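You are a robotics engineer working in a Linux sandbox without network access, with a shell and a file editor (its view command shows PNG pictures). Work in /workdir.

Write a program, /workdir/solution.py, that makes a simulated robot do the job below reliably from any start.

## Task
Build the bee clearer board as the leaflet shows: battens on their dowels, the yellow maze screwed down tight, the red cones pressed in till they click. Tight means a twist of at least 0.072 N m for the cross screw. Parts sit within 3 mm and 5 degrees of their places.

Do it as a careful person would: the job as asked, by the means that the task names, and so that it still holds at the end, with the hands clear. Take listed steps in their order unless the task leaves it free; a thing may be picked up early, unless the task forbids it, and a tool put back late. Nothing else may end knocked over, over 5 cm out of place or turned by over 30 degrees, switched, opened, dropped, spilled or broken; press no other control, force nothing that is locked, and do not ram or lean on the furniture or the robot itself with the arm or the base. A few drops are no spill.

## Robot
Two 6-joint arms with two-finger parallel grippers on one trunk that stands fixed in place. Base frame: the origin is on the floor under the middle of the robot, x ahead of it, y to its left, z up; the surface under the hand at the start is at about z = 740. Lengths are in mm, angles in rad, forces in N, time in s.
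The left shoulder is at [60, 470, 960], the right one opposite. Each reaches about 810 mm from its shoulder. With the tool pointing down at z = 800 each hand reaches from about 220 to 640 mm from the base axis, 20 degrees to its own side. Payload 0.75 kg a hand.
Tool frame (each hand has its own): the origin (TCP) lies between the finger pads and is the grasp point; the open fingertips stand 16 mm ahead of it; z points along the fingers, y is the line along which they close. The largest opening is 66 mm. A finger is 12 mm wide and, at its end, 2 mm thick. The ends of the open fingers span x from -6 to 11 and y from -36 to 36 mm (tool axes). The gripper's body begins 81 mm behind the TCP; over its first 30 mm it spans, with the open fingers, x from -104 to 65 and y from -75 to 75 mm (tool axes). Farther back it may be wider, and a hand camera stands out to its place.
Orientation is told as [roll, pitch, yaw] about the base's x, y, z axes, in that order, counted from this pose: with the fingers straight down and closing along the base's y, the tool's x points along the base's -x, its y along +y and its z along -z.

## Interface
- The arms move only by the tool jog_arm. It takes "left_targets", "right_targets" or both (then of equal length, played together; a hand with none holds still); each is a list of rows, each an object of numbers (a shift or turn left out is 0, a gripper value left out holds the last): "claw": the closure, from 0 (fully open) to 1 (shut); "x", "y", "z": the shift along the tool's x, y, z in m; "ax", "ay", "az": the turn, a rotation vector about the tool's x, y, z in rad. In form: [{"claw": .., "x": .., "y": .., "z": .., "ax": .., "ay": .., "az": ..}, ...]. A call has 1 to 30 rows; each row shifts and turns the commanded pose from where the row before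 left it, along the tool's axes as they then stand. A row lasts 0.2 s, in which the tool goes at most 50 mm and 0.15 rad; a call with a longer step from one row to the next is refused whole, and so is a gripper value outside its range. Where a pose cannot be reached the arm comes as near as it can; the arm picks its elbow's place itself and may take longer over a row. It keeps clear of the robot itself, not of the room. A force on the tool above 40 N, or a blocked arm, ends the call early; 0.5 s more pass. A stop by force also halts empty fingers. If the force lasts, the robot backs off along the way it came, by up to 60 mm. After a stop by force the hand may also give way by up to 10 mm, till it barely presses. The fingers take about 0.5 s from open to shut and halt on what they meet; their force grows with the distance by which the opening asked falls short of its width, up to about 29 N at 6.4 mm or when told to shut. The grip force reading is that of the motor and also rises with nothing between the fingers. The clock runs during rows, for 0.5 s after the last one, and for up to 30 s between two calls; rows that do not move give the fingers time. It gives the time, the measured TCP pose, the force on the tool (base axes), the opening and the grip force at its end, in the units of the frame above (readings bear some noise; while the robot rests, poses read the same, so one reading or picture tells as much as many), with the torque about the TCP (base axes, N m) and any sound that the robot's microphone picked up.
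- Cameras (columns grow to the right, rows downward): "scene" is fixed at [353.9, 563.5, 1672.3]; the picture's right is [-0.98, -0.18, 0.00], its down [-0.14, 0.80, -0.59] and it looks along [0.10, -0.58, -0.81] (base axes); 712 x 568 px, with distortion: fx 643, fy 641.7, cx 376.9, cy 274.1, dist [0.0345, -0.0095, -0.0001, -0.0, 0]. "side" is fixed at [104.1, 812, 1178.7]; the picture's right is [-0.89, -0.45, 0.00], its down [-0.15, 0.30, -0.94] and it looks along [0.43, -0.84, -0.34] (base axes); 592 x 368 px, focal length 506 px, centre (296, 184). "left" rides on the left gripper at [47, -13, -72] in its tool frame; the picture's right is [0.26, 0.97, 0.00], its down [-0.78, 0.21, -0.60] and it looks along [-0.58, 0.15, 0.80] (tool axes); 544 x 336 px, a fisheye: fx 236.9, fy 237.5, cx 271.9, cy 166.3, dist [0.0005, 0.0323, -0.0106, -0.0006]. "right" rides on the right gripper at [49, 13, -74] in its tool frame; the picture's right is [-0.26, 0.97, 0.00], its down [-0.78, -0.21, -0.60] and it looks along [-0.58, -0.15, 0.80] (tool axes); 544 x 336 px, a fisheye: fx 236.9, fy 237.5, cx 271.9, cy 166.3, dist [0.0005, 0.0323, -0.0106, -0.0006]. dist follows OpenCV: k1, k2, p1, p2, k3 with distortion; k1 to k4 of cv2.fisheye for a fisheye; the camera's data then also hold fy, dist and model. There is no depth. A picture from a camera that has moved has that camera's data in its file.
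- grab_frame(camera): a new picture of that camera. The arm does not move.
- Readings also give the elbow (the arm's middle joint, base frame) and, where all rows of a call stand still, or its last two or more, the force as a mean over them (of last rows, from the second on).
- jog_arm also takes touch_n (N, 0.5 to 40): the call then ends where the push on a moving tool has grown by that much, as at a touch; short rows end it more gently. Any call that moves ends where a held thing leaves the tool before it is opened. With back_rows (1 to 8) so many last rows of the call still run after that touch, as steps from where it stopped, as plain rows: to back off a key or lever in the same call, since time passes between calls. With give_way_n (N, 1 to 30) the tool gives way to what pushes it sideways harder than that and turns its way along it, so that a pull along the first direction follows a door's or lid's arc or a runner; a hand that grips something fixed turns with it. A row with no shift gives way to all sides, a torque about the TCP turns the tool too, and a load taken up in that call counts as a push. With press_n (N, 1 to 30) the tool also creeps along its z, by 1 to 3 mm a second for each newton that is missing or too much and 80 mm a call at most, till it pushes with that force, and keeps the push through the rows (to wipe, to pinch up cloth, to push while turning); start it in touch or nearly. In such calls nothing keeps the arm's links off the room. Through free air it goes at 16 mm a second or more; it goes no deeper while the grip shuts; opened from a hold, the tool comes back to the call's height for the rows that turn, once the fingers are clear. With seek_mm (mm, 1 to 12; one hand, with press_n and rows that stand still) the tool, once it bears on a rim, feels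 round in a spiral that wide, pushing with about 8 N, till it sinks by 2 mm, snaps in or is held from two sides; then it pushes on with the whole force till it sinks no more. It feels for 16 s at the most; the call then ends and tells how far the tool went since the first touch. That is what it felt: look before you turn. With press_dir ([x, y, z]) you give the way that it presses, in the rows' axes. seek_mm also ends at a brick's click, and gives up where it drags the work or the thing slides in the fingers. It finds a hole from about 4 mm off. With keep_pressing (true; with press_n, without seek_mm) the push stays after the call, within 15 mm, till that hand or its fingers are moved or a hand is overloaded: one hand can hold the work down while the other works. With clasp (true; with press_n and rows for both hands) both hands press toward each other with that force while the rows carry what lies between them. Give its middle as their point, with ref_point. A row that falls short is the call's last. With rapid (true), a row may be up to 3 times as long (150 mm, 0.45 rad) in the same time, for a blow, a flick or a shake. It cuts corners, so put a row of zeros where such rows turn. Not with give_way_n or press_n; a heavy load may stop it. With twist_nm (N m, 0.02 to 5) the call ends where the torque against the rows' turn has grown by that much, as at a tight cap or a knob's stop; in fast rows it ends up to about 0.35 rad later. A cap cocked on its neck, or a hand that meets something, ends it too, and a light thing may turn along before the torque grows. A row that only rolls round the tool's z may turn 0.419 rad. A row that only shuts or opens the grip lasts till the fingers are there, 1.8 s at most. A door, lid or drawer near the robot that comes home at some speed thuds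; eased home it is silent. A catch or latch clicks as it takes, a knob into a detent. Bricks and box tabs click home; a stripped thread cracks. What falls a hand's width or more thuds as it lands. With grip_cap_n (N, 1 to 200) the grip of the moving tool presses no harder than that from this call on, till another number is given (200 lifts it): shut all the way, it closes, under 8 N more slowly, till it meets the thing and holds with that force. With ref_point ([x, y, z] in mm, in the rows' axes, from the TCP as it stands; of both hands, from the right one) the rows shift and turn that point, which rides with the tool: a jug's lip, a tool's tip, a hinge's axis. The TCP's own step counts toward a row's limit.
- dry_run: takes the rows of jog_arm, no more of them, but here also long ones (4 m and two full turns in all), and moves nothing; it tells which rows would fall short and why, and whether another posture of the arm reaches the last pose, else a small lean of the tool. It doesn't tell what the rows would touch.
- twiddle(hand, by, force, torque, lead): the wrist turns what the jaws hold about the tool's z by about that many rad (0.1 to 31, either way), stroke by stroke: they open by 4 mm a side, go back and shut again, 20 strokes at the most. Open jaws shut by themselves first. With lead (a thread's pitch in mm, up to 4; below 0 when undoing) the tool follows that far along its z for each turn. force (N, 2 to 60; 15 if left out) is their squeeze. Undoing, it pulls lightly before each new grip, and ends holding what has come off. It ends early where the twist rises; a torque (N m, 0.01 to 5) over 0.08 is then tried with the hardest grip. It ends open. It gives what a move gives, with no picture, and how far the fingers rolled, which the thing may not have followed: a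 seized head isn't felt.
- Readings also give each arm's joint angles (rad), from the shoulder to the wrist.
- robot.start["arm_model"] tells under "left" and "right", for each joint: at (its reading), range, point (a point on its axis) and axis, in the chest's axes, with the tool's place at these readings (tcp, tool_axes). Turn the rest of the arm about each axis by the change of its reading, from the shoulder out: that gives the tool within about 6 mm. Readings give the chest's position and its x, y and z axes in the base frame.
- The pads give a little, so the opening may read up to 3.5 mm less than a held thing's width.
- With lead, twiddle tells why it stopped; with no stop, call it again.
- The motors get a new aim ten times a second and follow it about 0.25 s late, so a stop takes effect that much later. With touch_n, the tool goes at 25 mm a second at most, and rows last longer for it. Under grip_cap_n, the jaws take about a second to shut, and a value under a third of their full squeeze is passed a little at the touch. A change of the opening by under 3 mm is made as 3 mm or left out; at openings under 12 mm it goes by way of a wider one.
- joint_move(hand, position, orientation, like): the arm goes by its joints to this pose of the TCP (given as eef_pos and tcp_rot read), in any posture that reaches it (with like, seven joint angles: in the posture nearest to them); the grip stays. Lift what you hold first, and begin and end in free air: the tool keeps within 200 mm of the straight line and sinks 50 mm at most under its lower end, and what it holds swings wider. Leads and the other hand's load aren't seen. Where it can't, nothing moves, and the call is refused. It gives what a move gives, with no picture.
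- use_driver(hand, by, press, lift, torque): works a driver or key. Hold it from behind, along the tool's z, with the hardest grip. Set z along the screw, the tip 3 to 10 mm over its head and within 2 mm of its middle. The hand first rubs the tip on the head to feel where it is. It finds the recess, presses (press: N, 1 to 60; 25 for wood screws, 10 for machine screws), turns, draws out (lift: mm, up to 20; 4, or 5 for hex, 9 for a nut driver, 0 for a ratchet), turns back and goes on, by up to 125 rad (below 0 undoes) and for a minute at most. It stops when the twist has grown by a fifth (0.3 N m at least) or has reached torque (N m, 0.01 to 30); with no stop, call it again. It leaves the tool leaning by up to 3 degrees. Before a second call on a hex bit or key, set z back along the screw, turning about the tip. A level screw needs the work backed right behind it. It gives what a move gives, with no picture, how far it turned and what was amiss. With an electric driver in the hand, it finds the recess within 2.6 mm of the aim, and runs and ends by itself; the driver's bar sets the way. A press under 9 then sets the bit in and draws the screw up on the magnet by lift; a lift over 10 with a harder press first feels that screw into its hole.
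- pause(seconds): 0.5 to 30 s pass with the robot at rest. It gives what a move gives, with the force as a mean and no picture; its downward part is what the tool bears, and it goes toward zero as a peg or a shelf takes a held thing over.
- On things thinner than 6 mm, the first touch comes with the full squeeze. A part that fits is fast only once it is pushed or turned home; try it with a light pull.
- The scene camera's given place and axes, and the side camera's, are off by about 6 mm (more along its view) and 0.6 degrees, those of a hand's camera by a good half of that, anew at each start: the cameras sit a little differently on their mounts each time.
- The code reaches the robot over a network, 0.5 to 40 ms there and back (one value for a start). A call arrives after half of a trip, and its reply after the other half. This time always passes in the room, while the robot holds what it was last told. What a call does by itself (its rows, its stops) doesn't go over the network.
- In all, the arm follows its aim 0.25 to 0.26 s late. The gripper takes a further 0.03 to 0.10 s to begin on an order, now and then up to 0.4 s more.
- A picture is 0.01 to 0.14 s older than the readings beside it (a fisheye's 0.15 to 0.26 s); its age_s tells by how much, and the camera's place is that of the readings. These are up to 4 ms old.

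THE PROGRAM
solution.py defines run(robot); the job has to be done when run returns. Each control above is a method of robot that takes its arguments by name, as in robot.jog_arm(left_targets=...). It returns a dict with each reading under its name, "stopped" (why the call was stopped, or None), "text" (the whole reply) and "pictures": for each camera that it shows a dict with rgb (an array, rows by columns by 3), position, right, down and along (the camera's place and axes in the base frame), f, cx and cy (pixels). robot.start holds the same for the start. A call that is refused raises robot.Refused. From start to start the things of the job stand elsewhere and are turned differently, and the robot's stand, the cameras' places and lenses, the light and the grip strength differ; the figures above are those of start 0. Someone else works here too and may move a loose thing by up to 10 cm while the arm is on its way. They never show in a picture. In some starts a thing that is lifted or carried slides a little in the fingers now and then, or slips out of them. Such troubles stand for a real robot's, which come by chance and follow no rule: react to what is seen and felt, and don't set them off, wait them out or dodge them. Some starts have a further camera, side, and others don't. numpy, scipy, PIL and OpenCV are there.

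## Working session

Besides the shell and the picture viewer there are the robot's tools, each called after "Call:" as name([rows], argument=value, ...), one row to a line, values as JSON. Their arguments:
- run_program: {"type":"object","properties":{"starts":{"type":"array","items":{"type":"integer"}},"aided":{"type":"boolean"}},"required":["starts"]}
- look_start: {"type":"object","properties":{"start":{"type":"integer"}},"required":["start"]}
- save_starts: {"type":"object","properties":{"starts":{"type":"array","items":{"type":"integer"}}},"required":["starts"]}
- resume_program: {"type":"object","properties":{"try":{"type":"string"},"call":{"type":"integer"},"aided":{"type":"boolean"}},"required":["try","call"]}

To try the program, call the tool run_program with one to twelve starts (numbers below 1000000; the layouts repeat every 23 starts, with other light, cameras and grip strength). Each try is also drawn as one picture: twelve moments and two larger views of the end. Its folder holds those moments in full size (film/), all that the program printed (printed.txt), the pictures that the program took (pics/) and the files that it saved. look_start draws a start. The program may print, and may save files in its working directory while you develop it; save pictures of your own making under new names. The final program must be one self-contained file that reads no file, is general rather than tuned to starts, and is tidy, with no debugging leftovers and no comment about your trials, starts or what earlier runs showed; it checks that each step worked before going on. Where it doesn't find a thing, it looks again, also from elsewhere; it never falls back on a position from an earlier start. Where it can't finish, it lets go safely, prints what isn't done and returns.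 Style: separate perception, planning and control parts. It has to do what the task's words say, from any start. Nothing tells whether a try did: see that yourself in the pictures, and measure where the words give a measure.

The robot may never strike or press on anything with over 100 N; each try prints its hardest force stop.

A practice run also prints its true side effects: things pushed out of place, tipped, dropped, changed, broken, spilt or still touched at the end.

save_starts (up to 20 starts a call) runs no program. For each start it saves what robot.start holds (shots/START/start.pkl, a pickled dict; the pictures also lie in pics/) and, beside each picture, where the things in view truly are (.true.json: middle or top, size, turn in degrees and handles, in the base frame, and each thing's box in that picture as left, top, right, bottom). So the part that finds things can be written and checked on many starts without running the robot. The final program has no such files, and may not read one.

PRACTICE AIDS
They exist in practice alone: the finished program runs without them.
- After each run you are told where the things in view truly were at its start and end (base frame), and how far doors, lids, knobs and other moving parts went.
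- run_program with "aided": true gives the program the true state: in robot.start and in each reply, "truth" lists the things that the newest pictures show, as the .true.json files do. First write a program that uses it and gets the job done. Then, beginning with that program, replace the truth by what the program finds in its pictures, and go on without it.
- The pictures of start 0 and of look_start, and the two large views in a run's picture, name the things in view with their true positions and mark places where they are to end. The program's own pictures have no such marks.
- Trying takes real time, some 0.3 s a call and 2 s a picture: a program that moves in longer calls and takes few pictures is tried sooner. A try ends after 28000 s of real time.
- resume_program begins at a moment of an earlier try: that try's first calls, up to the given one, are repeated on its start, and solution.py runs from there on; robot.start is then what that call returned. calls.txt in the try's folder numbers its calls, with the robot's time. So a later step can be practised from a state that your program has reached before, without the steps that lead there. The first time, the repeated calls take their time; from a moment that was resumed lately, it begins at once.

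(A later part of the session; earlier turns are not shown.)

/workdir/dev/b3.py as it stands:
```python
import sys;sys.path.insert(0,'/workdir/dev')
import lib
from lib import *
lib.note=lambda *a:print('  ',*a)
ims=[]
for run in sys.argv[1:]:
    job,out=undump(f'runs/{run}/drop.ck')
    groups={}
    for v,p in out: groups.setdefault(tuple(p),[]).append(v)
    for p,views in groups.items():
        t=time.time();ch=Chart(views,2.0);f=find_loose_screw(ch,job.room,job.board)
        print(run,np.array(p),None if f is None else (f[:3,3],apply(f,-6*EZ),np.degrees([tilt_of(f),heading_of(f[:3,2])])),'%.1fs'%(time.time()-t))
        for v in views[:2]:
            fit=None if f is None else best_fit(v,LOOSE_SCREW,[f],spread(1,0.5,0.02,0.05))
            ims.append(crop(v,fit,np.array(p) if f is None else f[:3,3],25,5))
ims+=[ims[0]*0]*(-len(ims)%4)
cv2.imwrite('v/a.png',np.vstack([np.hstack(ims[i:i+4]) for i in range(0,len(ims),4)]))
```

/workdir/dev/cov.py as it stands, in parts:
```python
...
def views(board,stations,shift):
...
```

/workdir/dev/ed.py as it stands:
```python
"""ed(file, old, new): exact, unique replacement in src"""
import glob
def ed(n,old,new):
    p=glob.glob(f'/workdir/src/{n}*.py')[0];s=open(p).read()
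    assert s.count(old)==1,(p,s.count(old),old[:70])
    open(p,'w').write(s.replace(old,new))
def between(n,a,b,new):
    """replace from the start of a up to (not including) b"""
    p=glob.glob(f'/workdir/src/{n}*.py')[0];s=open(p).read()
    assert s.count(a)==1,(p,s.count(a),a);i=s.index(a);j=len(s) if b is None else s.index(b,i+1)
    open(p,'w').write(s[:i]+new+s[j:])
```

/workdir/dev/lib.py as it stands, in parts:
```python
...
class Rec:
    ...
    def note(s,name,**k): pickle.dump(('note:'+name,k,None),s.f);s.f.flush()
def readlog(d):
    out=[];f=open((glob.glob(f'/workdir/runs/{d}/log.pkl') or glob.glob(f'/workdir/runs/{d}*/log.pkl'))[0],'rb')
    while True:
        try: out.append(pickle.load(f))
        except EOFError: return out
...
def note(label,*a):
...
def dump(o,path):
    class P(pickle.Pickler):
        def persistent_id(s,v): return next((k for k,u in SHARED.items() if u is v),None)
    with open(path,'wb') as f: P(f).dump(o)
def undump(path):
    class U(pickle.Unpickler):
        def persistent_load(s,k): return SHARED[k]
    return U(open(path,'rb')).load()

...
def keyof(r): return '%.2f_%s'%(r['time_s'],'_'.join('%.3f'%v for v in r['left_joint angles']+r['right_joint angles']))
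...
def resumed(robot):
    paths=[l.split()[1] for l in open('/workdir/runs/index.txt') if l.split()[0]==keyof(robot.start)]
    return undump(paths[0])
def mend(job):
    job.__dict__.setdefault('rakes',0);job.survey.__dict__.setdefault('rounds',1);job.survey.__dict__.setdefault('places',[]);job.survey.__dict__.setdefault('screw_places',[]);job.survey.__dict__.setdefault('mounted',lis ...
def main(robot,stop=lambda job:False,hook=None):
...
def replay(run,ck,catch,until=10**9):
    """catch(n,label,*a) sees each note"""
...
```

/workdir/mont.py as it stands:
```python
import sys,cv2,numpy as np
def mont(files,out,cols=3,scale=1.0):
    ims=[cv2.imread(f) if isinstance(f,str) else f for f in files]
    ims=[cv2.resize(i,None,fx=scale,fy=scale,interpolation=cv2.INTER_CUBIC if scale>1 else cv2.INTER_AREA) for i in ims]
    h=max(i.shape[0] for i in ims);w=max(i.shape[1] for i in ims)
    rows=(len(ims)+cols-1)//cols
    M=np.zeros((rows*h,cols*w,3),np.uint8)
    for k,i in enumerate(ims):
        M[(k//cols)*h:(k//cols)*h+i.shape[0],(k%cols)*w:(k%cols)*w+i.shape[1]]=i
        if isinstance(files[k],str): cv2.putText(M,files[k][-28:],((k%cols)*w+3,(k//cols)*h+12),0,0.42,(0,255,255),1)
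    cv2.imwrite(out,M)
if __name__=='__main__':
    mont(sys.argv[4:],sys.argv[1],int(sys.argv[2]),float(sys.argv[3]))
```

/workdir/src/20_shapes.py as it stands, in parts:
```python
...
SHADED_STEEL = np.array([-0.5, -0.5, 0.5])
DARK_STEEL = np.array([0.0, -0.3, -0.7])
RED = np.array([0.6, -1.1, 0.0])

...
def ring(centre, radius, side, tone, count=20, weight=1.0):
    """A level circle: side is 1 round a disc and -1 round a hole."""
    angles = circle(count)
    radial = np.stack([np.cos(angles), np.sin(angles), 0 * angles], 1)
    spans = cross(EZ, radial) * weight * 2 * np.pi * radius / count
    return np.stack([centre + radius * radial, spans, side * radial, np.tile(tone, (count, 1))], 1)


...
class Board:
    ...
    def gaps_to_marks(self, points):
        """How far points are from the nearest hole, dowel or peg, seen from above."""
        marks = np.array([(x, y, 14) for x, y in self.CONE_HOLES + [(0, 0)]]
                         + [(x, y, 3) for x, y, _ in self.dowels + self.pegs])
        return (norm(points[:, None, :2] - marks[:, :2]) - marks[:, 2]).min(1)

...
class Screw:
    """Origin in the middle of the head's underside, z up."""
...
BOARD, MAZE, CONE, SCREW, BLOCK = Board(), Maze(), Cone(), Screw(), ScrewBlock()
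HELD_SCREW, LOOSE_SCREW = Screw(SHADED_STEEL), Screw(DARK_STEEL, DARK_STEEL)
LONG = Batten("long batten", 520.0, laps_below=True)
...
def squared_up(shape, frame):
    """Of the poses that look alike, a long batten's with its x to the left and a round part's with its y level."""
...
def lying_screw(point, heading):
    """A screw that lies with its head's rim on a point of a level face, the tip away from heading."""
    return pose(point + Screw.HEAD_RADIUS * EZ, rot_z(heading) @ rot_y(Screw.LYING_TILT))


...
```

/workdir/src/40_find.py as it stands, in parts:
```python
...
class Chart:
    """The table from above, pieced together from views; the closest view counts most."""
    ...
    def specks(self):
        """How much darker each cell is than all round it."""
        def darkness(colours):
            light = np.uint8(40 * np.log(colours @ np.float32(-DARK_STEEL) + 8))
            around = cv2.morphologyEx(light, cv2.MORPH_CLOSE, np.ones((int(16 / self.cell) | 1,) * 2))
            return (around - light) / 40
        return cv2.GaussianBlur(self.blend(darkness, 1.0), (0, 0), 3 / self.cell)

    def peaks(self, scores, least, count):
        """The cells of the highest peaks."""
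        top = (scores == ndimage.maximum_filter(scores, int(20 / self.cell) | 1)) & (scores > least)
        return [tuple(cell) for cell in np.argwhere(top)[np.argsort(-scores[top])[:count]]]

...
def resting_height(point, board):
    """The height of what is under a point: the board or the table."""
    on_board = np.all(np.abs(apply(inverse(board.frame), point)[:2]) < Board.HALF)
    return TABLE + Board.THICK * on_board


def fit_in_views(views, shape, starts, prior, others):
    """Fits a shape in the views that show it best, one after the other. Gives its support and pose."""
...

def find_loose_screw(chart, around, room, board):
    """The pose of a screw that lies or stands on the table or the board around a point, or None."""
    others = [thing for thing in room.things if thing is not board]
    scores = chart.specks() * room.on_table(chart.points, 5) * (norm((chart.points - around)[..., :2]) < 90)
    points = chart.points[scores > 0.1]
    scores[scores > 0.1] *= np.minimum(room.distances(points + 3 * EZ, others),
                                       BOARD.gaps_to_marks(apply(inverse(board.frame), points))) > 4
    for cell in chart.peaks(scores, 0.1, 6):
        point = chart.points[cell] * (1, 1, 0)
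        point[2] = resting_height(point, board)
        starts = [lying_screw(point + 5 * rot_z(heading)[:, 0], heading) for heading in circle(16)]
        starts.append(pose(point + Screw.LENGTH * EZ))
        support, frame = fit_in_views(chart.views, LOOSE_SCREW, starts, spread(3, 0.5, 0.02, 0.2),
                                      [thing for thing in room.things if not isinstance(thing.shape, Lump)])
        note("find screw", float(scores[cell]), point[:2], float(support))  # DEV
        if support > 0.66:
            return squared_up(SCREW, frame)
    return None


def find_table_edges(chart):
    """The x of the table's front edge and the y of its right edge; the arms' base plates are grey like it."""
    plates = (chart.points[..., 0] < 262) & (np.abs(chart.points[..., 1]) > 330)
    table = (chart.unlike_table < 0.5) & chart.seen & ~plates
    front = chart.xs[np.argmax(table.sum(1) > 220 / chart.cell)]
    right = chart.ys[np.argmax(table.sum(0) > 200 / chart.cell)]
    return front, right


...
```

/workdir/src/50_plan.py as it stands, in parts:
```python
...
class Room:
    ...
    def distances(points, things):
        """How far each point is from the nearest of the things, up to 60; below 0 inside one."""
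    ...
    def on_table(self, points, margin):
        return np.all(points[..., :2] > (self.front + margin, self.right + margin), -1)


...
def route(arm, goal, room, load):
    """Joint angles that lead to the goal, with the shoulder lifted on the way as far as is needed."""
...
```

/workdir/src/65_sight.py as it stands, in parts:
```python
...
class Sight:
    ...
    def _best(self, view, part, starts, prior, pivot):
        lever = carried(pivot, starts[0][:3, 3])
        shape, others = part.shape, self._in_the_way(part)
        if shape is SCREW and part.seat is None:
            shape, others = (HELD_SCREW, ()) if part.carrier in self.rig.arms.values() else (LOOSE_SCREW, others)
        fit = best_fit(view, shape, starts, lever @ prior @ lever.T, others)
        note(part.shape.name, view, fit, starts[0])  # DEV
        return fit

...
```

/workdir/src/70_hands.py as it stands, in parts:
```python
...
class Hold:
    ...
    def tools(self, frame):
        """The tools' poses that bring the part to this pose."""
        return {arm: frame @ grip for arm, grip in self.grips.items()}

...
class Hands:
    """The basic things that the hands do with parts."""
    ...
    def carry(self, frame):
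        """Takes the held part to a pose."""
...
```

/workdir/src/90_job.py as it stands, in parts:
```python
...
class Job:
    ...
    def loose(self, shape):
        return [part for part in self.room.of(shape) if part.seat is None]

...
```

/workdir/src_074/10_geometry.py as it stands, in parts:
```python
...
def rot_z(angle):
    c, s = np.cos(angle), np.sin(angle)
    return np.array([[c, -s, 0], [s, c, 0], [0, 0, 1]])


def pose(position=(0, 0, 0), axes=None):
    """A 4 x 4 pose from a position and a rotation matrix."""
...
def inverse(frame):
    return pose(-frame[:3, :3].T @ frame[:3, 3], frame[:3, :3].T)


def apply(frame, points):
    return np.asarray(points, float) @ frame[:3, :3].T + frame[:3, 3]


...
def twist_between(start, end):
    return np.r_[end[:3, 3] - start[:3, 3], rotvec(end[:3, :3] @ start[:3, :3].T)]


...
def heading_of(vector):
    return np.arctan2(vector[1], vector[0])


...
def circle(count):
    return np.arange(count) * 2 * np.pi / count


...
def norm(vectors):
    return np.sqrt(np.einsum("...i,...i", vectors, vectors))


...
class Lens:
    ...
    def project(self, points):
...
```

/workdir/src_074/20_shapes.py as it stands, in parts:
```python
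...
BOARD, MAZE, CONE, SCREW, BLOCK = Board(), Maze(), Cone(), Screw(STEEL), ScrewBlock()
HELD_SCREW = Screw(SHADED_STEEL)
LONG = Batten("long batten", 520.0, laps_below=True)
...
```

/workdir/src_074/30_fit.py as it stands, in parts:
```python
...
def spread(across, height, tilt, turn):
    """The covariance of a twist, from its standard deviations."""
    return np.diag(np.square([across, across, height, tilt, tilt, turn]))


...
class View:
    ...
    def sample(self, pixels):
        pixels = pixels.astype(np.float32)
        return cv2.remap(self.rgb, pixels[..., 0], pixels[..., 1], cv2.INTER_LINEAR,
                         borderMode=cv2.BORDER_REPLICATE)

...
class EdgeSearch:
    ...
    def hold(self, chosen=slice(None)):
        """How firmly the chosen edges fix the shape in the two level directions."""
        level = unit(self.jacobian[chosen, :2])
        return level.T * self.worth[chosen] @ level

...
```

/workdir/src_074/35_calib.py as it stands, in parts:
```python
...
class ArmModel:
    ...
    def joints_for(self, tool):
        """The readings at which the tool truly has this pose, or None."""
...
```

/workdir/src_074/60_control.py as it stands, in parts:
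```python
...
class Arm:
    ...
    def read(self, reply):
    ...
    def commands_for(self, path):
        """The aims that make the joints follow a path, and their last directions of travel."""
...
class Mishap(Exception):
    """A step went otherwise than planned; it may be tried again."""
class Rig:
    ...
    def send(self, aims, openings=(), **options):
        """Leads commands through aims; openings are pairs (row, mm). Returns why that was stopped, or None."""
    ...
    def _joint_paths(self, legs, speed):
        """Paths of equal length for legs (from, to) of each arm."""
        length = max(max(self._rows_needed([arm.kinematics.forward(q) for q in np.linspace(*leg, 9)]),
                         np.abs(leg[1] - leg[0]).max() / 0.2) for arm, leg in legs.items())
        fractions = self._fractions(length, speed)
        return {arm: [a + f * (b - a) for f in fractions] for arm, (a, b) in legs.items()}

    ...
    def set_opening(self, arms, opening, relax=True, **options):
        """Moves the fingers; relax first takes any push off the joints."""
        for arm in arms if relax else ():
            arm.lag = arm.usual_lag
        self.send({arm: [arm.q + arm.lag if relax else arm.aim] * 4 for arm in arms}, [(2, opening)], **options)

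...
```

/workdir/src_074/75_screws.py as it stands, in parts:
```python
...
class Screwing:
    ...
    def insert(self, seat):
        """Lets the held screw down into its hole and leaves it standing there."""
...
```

View /workdir/v/a.png

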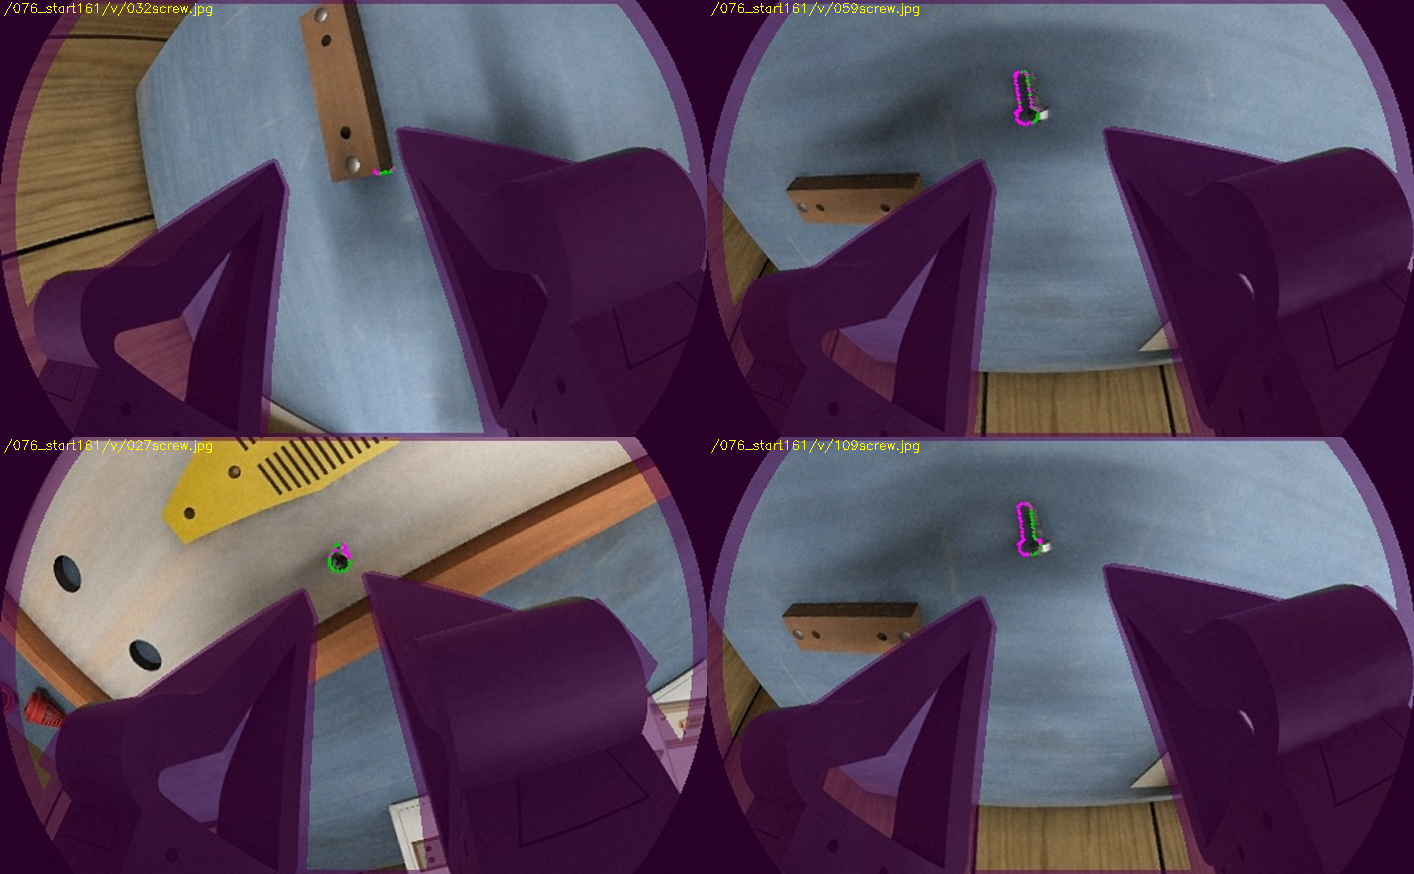

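```bash
cd /workdir && cat > /tmp/a.py <<'E'
import sys;sys.path.insert(0,'/workdir/dev')
from lib import *
L=[e for e in readlog('076_start161') if not e[0].startswith('note')]
im=L[400-293][2]['pictures']['right']['rgb'].astype(np.float32)
job,out=undump('runs/075_start161/drop.ck')
crops=[im[45:105,217:277],out[1][0].rgb[108:168,245:305],out[0][0].rgb[100:160,255:315],out[3][0].rgb[98:158,238:298]]
rows=[]
for c in crops:
    g=np.median(c.reshape(-1,3),0);print(g)
    t=np.array([g[2],0,-g[0]])/g.mean()
    rows.append(np.vstack([cv2.resize(x,None,fx=5,fy=5,interpolation=cv2.INTER_CUBIC) for x in (c[:,:,::-1]*1.4,np.dstack([128+3*cv2.GaussianBlur(np.float32(c@t),(0,0),0.6)]*3))]))
cv2.imwrite('v/a.png',np.clip(np.hstack(rows),0,255))
E
python /tmp/a.py
```

```text
[64. 74. 85.]
[106. 124. 141.]
[109. 128. 147.]
[171. 157. 141.][ WARN:0@1.142] global loadsave.cpp:1063 imwrite_ Unsupported depth image for selected encoder is fallbacked to CV_8U.
```

View /workdir/v/a.png

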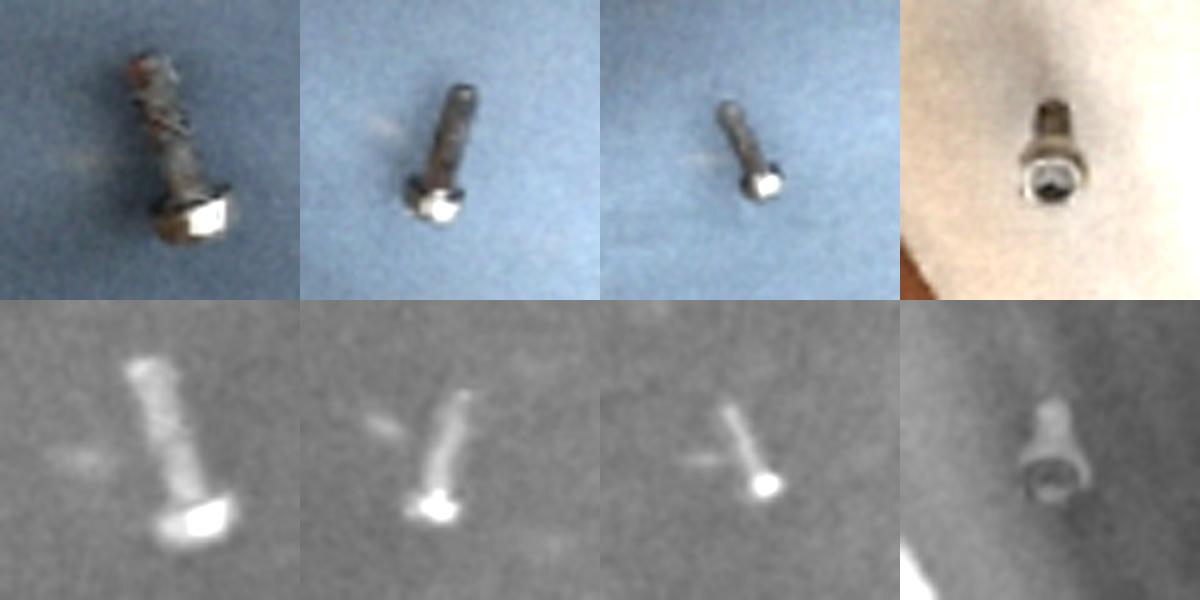

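```bash
cd /workdir && python - <<'E'
import sys
sys.path.insert(0,'/workdir/dev')
from ed import *
ed('20','DARK_STEEL = np.array([0.0, -0.3, -0.7])\n','')
ed('20','HELD_SCREW, LOOSE_SCREW = Screw(SHADED_STEEL), Screw(DARK_STEEL, DARK_STEEL)','HELD_SCREW = Screw(SHADED_STEEL)')
ed('40','np.log(colours @ np.float32(-DARK_STEEL) + 8)','np.log(colours[..., 2] + 8)')
ed('40','How much darker each cell is than all round it.','How much less blue light each cell has than all round it.')
between('40','def find_loose_screw','def find_table_edges','''def screw_on_ground(view, point, board):
    """A loose screw's shape: it is darker than the board, and less blue than the table, shaded or not."""
    red, _, blue = np.median(view.sample(view.project(ring(point, 16, 1, PALE)[None, :, 0]))[0], 0) + 1
    tone = DARK if resting_height(point, board) > TABLE else 4 * np.array([blue, 0, -red]) / (red + blue)
    return Screw(tone, tone)


def find_loose_screw(chart, around, room, board):
    """The pose of a screw that lies or stands on the table or the board around a point, or None."""
    others = [thing for thing in room.things if thing is not board]
    scores = chart.specks() * room.on_table(chart.points, 5) * (norm((chart.points - around)[..., :2]) < 90)
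    points = chart.points[scores > 0.1]
    scores[scores > 0.1] *= np.minimum(room.distances(points + 3 * EZ, others),
                                       BOARD.gaps_to_marks(apply(inverse(board.frame), points))) > 4
    best = (0.7, None)
    for cell in chart.peaks(scores, 0.1, 6):
        point = chart.points[cell] * (1, 1, 0)
        point[2] = resting_height(point, board)
        shape = screw_on_ground(chart.views[chart.sharpness[:, cell[0], cell[1]].argmax()], point, board)
        starts = [lying_screw(point + 5 * rot_z(heading)[:, 0], heading) for heading in circle(16)]
        starts.append(pose(point + Screw.LENGTH * EZ))
        support, frame = fit_in_views(chart.views, shape, starts, spread(3, 0.5, 0.02, 0.2), ())
        note("find screw", float(scores[cell]), point[:2], float(support))  # DEV
        if support > best[0] and room.distances(apply(frame, [-6 * EZ]), others)[0] > 2:
            best = (support, squared_up(SCREW, frame))
    return best[1]


''')
ed('65','''        if shape is SCREW and part.seat is None:
            shape, others = (HELD_SCREW, ()) if part.carrier in self.rig.arms.values() else (LOOSE_SCREW, others)
''','''        if shape is SCREW and part.carrier in self.rig.arms.values():
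            shape, others = HELD_SCREW, ()
        elif shape is SCREW and part.seat is None:
            shape = screw_on_ground(view, starts[0][:3, 3], self.board)
''')
E
sed -i 's/find_loose_screw(ch,job.room/find_loose_screw(ch,np.array(p),job.room/; s/best_fit(v,LOOSE_SCREW,/best_fit(v,screw_on_ground(v,f[:3,3],job.board),/' dev/b3.py; python dev/b3.py 075_start161
cat > /tmp/a.py <<'E'
import sys;sys.path.insert(0,'/workdir/dev')
from lib import *
def catch(n,l,*a):
    if l=='screw': print(n,l,a[1].support,a[1].found,twist_between(a[2],a[1].frame)*[1,1,1,1e3,1e3,1e3])
    if l in('find screw','MISHAP'): print(n,l,a)
for ck,u in ((293,335),(398,400),(403,439),(478,480)): replay('076_start161',ck,catch,u)
E
python /tmp/a.py
```

```text
   find screw 0.5338554973951872 [ 614. -386.] 0.6337832219150774
   find screw 0.37090398116847856 [ 648. -466.] 0.0
   find screw 0.3700777346758728 [ 648. -446.] 0.0
   find screw 0.22155530494694933 [ 668. -436.] 0.0
075_start161 [ 603.11 -388.85  745.  ] None 5.0s
   find screw 0.45748397976671434 [ 464. -130.] 0.8785977160468358
075_start161 [ 457.85 -128.84  745.  ] (array([ 461.74, -132.65,  764.81]), array([ 461.87, -132.48,  758.81]), array([   2.05, -126.62])) 1.4s
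328 find screw (0.45663985844189614, array([ 464., -130.]), 0.8043317010473084)
328 find screw (0.14074297317494391, array([ 406., -192.]), 0.0)
334 find screw (0.45916514437442296, array([ 648., -444.]), 0.0)
334 find screw (0.4382555884684511, array([ 670., -436.]), 0.5128444454505833)
334 find screw (0.38423940323596806, array([ 616., -384.]), 0.0)
400 screw 0.5732974900323206 17.790807786524468 [-0.25  0.45 -0.37  0.19 -0.35  2.13]
438 find screw (0.5306464475432984, array([ 670., -436.]), 0.0)
438 find screw (0.48407582363954677, array([ 614., -384.]), 0.5171157218777197)
438 find screw (0.41856428013099073, array([ 650., -438.]), 0.0)
480 screw 0.5889635895524615 18.135103237908716 [ 0.32 -0.16 -0.45 -0.13  0.6  -5.29]
```

```bash
cd /workdir && cat > /tmp/b.py <<'E'
import sys;sys.path.insert(0,'/workdir/dev')
import lib
from lib import *
cases=[]
orig=lib.find_loose_screw
def spy(chart,around,room,board): cases.append((chart.views,around));return orig(chart,around,room,board)
lib.find_loose_screw=spy
for ck,u in ((293,335),(403,439)): job=replay('076_start161',ck,lambda *a:None,u)
j,out=undump('runs/075_start161/drop.ck');cases.append(([v for v,p in out[:2]],out[0][1]))
dump((job,cases),'data/loose.ck')
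E
python /tmp/b.py; cat > dev/b5.py <<'E'
import sys;sys.path.insert(0,'/workdir/dev')
import lib
from lib import *
job,cases=undump('data/loose.ck')
for gain,dark in ((7,0),(12,0),(7,0.5),(4,0.6)):
    def sog(view,point,board):
        red,_,blue=np.median(view.sample(view.project(ring(point,16,1,PALE)[None,:,0]))[0],0)+1
        tone=DARK if resting_height(point,board)>TABLE else gain*np.array([blue,0,-red])/(red+blue)+dark*DARK
        return Screw(tone,tone)
    lib.screw_on_ground=sog;print(gain,dark)
    for views,around in cases[1:]:
        got=[];lib.note=lambda l,s,p,u:got.append('%s %.2f'%(p,u))
        f=find_loose_screw(Chart(views,2.0),around,job.room,job.board);print('  ',len(views),got,None if f is None else (f[:3,3],round(np.degrees(heading_of(f[:3,2])))))
E
python dev/b5.py
```

```text
Traceback (most recent call last):
  File "/workdir/dev/b5.py", line 4, in <module>
    job,cases=undump('data/loose.ck')
              ~~~~~~^^^^^^^^^^^^^^^^^
  File "/workdir/dev/lib.py", line 58, in undump
    return U(open(path,'rb')).load()
           ~~~~~~~~~~~~~~~~~~~~~~~^^
TypeError: Replay.__getattr__.<locals>.f() takes 0 positional arguments but 1 was given
```

```bash
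cd /workdir && sed -i 's/^dump((job,cases)/job.rig.robot=None;dump((job,cases)/' /tmp/b.py && python /tmp/b.py; python dev/b5.py
```

```text
7 0
   3 ['[ 648. -444.] 0.66', '[ 670. -436.] 0.53', '[ 616. -384.] 0.00'] None
   3 ['[ 670. -436.] 0.00', '[ 614. -384.] 0.56', '[ 650. -438.] 0.00'] None
   2 ['[ 614. -386.] 0.64', '[ 648. -466.] 0.00', '[ 648. -446.] 0.61', '[ 668. -436.] 0.00'] None
12 0
   3 ['[ 648. -444.] 0.68', '[ 670. -436.] 0.57', '[ 616. -384.] 0.57'] None
   3 ['[ 670. -436.] 0.48', '[ 614. -384.] 0.57', '[ 650. -438.] 0.45'] None
   2 ['[ 614. -386.] 0.67', '[ 648. -466.] 0.00', '[ 648. -446.] 0.63', '[ 668. -436.] 0.00'] None
7 0.5
   3 ['[ 648. -444.] 0.00', '[ 670. -436.] 0.53', '[ 616. -384.] 0.69'] None
   3 ['[ 670. -436.] 0.00', '[ 614. -384.] 0.69', '[ 650. -438.] 0.00'] None
   2 ['[ 614. -386.] 0.78', '[ 648. -466.] 0.00', '[ 648. -446.] 0.00', '[ 668. -436.] 0.00'] (array([ 618.92, -383.01,  744.22]), 17)
4 0.6
   3 ['[ 648. -444.] 0.00', '[ 670. -436.] 0.00', '[ 616. -384.] 0.96'] (array([ 619.51, -381.45,  744.07]), 20)
   3 ['[ 670. -436.] 0.00', '[ 614. -384.] 0.92', '[ 650. -438.] 0.00'] (array([ 618.93, -380.92,  744.12]), 19)
   2 ['[ 614. -386.] 0.96', '[ 648. -466.] 0.00', '[ 648. -446.] 0.00', '[ 668. -436.] 0.61'] (array([ 618.92, -382.53,  744.3 ]), 19)
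```

```bash
cd /workdir && python - <<'E'
import sys
sys.path.insert(0,'/workdir/dev')
from ed import *
ed('40','''    tone = DARK if resting_height(point, board) > TABLE else 4 * np.array([blue, 0, -red]) / (red + blue)
''','''    unshaded = 4 * np.array([blue, 0, -red]) / (red + blue)
    tone = DARK if resting_height(point, board) > TABLE else unshaded + 0.6 * DARK
''')
ed('40','it is darker than the board, and less blue than the table, shaded or not.','it is darker than the board, and also less blue than the table or its shadow.')
E
python /tmp/a.py | tail -5
```

```text
400 screw 0.823121430353183 25.74635182325303 [ 0.36  0.42 -0.52  0.19 -0.47 23.1 ]
438 find screw (0.5306464475432984, array([ 670., -436.]), 0.0)
438 find screw (0.48407582363954677, array([ 614., -384.]), 0.9206454954242984)
438 find screw (0.41856428013099073, array([ 650., -438.]), 0.0)
480 screw 0.8480229965638498 26.122969270506736 [  0.18   0.01  -0.48   0.6   -1.21 -24.84]
```

Call:
resume_program(try="runs/076_start161", call=398)

```text
start 161: the program crashed; ended at 673 s after 0 calls; force stops 0; side effects: none; picture: runs/077_start161/film.png
truly, at the start (base frame, mm): clearer board middle [553.0, -136.0, 753.0], turned -91.0 degrees; long batten middle [347.0, -143.0, 749.0], turned -86.0 degrees; short batten middle [579.0, 189.0, 749.0], turned -12.0 degrees; long batten middle [403.0, -122.0, 749.0], turned -91.0 degrees; short batten middle [655.0, 297.0, 749.0], turned -173.0 degrees; escape maze middle [557.0, -447.0, 745.0], turned -1.0 degrees; escape cone middle [334.0, 197.0, 752.0], turned 156.0 degrees; escape cone middle [452.0, 293.0, 752.0], turned 133.0 degrees; escape cone middle [408.0, -451.0, 752.0], turned -42.0 degrees; escape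 cone middle [350.0, -531.0, 752.0], turned -74.0 degrees; cross screw middle [667.0, -458.0, 754.0], turned -90.0 degrees; cross screw middle [667.0, -502.0, 754.0], turned -90.0 degrees; stubby screwdriver middle [524.0, -548.0, 756.0], turned 31.0 degrees
truly, at the end (base frame, mm): clearer board middle [404.0, -103.0, 753.0], turned -90.0 degrees; long batten middle [499.0, -103.0, 758.0], turned -90.0 degrees; short batten middle [404.0, 147.0, 758.0], turned 0.0 degrees; long batten middle [308.0, -103.0, 758.0], turned -90.0 degrees; short batten middle [403.0, -353.0, 758.0], turned 0.0 degrees; escape maze middle [404.0, -104.0, 754.0], turned 90.0 degrees; escape cone middle [334.0, 197.0, 752.0], turned 156.0 degrees; escape cone middle [452.0, 293.0, 752.0], turned 133.0 degrees; escape cone middle [408.0, -451.0, 752.0], turned -42.0 degrees; escape cone middle [350.0, -531.0, 752.0], turned -74.0 degrees; cross screw middle [613.0, -382.0, 743.0], turned -74.0 degrees; stubby screwdriver middle [524.0, -548.0, 756.0], turned 31.0 degrees; wing nut middle [476.0, 635.0, 862.0], turned -30.0 degrees; scrap tray middle [545.0, 450.0, 751.0], turned -90.0 degrees; roof board middle [505.0, 685.0, 845.0], turned -30.0 degrees; nest board middle [505.0, 685.0, 829.0], turned -30.0 degrees
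Traceback (most recent call last):
  File "solution.py", line 7, in run
    def run(robot): lib.main(robot,hook=hook,stop=lambda job:job.mishaps>4 or sum(s.seat is not None for s in job.room.of(SCREW))==2)
                    ~~~~~~~~^^^^^^^^^^^^^^^^^^^^^^^^^^^^^^^^^^^^^^^^^^^^^^^^^^^^^^^^^^^^^^^^^^^^^^^^^^^^^^^^^^^^^^^^^^^^^^^^^^^^^^^^^
  File "/workdir/dev/lib.py", line 88, in main
    if robot.start['time_s']>0: job,x.calls0=resumed(robot);job.rig.robot=rec;mend(job)
                                             ~~~~~~~^^^^^^^
  File "/workdir/dev/lib.py", line 81, in resumed
    return undump(paths[0])
                  ~~~~~^^^
IndexError: list index out of range
```

```bash
cd /workdir && grep "076_start161/ck/398" runs/index.txt; sed -n '396,400p' runs/076_start161/calls.txt | cut -c1-120; wc -l runs/076_start161/calls.txt; python - <<'E'
import sys;sys.path.insert(0,'/workdir/dev')
from lib import *
print(keyof(readlog('077_start161')[0][2]))
E
```

```text
672.90_0.122_-0.101_0.000_2.021_0.016_1.239_0.140_0.056_0.866_0.000_1.040_0.054_1.134_0.737 /workdir/runs/076_start161/ck/398.ck
396 669.0 s jog_arm
397 669.0 s grab_frame
398 672.9 s pause
399 678.5 s jog_arm
400 678.5 s grab_frame
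544 runs/076_start161/calls.txt
672.90_0.120_-0.103_0.000_2.023_0.017_1.236_0.140_0.056_0.862_0.000_1.044_0.054_1.134_0.735
```

```bash
cd /workdir && python - <<'E'
s=open('dev/lib.py').read()
old=s[s.index("    paths=[l.split()[1] for l in open('/workdir/runs/index.txt')"):s.index("def mend")]
new='''    key=np.array(keyof(robot.start).split('_'),float)
    path=min((l.split() for l in open('/workdir/runs/index.txt')),key=lambda l:np.abs(np.array(l[0].split('_'),float)-key).sum())[1]
    job,n=undump(path)
    for arm in job.arms: arm.read(robot.start)
    return job,n
'''
open('dev/lib.py','w').write(s.replace(old,new))
E
```

```text
(no output)
```

Call:
resume_program(try="runs/076_start161", call=398)

```text
start 161: the program ran to its end; ended at 773 s after 64 calls; force stops 0; side effects: none; picture: runs/078_start161/film.png
truly, at the start (base frame, mm): clearer board middle [553.0, -136.0, 753.0], turned -91.0 degrees; long batten middle [347.0, -143.0, 749.0], turned -86.0 degrees; short batten middle [579.0, 189.0, 749.0], turned -12.0 degrees; long batten middle [403.0, -122.0, 749.0], turned -91.0 degrees; short batten middle [655.0, 297.0, 749.0], turned -173.0 degrees; escape maze middle [557.0, -447.0, 745.0], turned -1.0 degrees; escape cone middle [334.0, 197.0, 752.0], turned 156.0 degrees; escape cone middle [452.0, 293.0, 752.0], turned 133.0 degrees; escape cone middle [408.0, -451.0, 752.0], turned -42.0 degrees; escape cone middle [350.0, -531.0, 752.0], turned -74.0 degrees; cross screw middle [667.0, -458.0, 754.0], turned -90.0 degrees; cross screw middle [667.0, -502.0, 754.0], turned -90.0 degrees; stubby screwdriver middle [524.0, -548.0, 756.0], turned 31.0 degrees
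truly, at the end (base frame, mm): clearer board middle [404.0, -103.0, 753.0], turned -90.0 degrees; long batten middle [499.0, -103.0, 758.0], turned -90.0 degrees; short batten middle [404.0, 147.0, 758.0], turned 0.0 degrees; long batten middle [308.0, -103.0, 758.0], turned -90.0 degrees; short batten middle [403.0, -353.0, 758.0], turned 0.0 degrees; escape maze middle [404.0, -103.0, 754.0], turned 90.0 degrees; escape cone middle [334.0, 197.0, 752.0], turned 156.0 degrees; escape cone middle [452.0, 293.0, 752.0], turned 133.0 degrees; escape cone middle [408.0, -451.0, 752.0], turned -42.0 degrees; escape cone middle [350.0, -531.0, 752.0], turned -74.0 degrees; cross screw middle [404.0, -33.0, 758.0], turned 4.0 degrees; wing nut middle [476.0, 635.0, 862.0], turned -30.0 degrees; scrap tray middle [545.0, 450.0, 751.0], turned -90.0 degrees; roof board middle [505.0, 685.0, 845.0], turned -30.0 degrees; nest board middle [505.0, 685.0, 829.0], turned -30.0 degrees; nest board middle [505.0, 685.0, 814.0], turned -30.0 degrees
stopped
```

```bash
cd /workdir && grep -v "travel\|board #\|find cone\|stock" runs/078_start161/log.txt | cut -c1-150 | head -50
```

```text
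[398] CK t=673 cpu=1 wall=0
[398] WORK left screw (619.3 -381.4 744.4)
[398] shift screw right 4.94 (596.0 -379.0 744.3) 82.50
[400] screw #1 0.95 29 w0.83 (0.5 0.5 -0.3 -0.0 0.3 -1.3)
[404] reached (0.5 -0.2 -0.4 -4.3 -3.5 -4.7)
[405] shut 7.90 26.60
[408] screw #2 0.05 0 w0.00 (-0.0 -0.1 0.0 0.1 -0.0 0.0)
[408] screw #3 0.16 5 w0.11 (3.0 5.2 -5.3 0.7 -0.3 0.1)
[410] put (0.8 0.9 0.8 2.8 -7.2 2.3)
[412] CK t=700 cpu=6 wall=33
[412] WORK left screw (596.0 -379.0 744.3)
[412] fit right 11.26 37.00
[414] screw #4 0.95 27 w0.87 (1.3 2.3 -0.7 -7.7 0.3 25.9)
[418] reached (0.3 -0.5 -0.3 0.0 -1.8 1.5)
[419] shut 7.90 27.10
[424] maze #6 1.00 80 w0.95 (-0.3 0.6 -0.1 -2.6 -1.6 -0.1)
[424] screw #7 0.54 11 w0.49 (0.1 0.5 0.4 6.5 -2.5 -5.4)
[424] screw #8 0.77 20 w0.67 (1.7 -2.0 -2.7 422.4 194.0 -32.2)
[427] maze #10 1.00 72 w0.95 (-0.3 0.5 0.5 0.1 1.2 -0.3)
[427] screw #11 0.81 22 w0.70 (-0.1 -0.2 -0.0 2.2 -2.0 -1.0)
[427] screw #12 0.92 22 w0.83 (-0.8 0.8 0.4 -92.4 -68.0 1.4)
[429] maze #14 1.00 63 w0.88 (-0.3 0.6 -0.1 -0.6 1.4 -1.8)
[429] touch -3.25 (-1.9 -2.1 5.3)
[429] screw #15 0.68 18 w0.57 (0.1 -1.0 -0.0 43.3 -7.1 -0.1)
[436] peck (-0.1 -0.3 0.0) (-0.9 -1.0 0.1)
[444] peck (-0.8 -1.2 0.0) (-0.4 -0.9 0.6)
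[447] peck (-0.2 0.2 0.0) (-1.1 -0.5 -0.5)
[450] maze #17 1.00 71 w0.95 (-0.1 0.5 -0.1 1.0 -0.3 2.2)
[450] screw #18 0.83 23 w0.78 (-0.3 0.5 0.3 -26.3 -21.1 1.5)
[450] screw #19 0.89 24 w0.84 (-1.5 3.2 -2.6 -88.2 -61.8 6.7)
[452] maze #21 1.00 66 w0.91 (-0.1 0.5 -0.1 0.8 0.3 1.4)
[452] touch -0.09 (-2.9 -2.4 8.1)
[452] screw #22 0.92 23 w0.87 (-1.2 2.5 -0.5 -205.5 -84.3 22.2)
[457] peck (0.4 0.1 0.0) (-0.6 -0.2 -3.7)
[458] down -6.11 (0.3 0.8 1.2)
[459] down -8.86 (-5.3 -4.3 3.6)
[460] in #23
[462] CK t=773 cpu=14 wall=142
[462] END t=773 cpu=14 wall=142
```

```bash
cd /workdir && cat > solution.py <<'E'
import sys
sys.path.insert(0,'/workdir/dev')
import lib
from lib import *
def hook(job):
    rng=np.random.default_rng(int(os.getcwd().split('start')[-1]));carry=Hands.carry;dropped=set()
    def dropping(self,frame):
        key=sum(s.seat is not None for s in self.room.of(SCREW))
        if self.hold.part.shape is not SCREW or key in dropped: return carry(self,frame)
        dropped.add(key);((arm,tool),)=self.hold.tools(frame).items()
        st=route(arm,arm.joints_for(tool),self.room,self.hold.part)
        path=[q for leg in zip([arm.q]+st,st) for q in self.rig._joint_paths({arm:leg},0.7)[arm]]
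        k=max(int(len(path)*rng.uniform(0.1,1.15)),3);path=(path+path[-1:]*9)[:k+3]
        self.rig.send({arm:arm.commands_for(path)[0]},[(k-1,14)]);note('DROP',self.hold.part.frame[:3,3],k,len(path))
        self.rig.set_opening([arm],0);raise Mishap('dropped on purpose')
    Hands.carry=dropping
def run(robot): lib.main(robot,hook=hook,stop=lambda job:job.mishaps>6 or sum(s.seat is not None for s in job.room.of(SCREW))==2)
E
```

```text
(no output)
```

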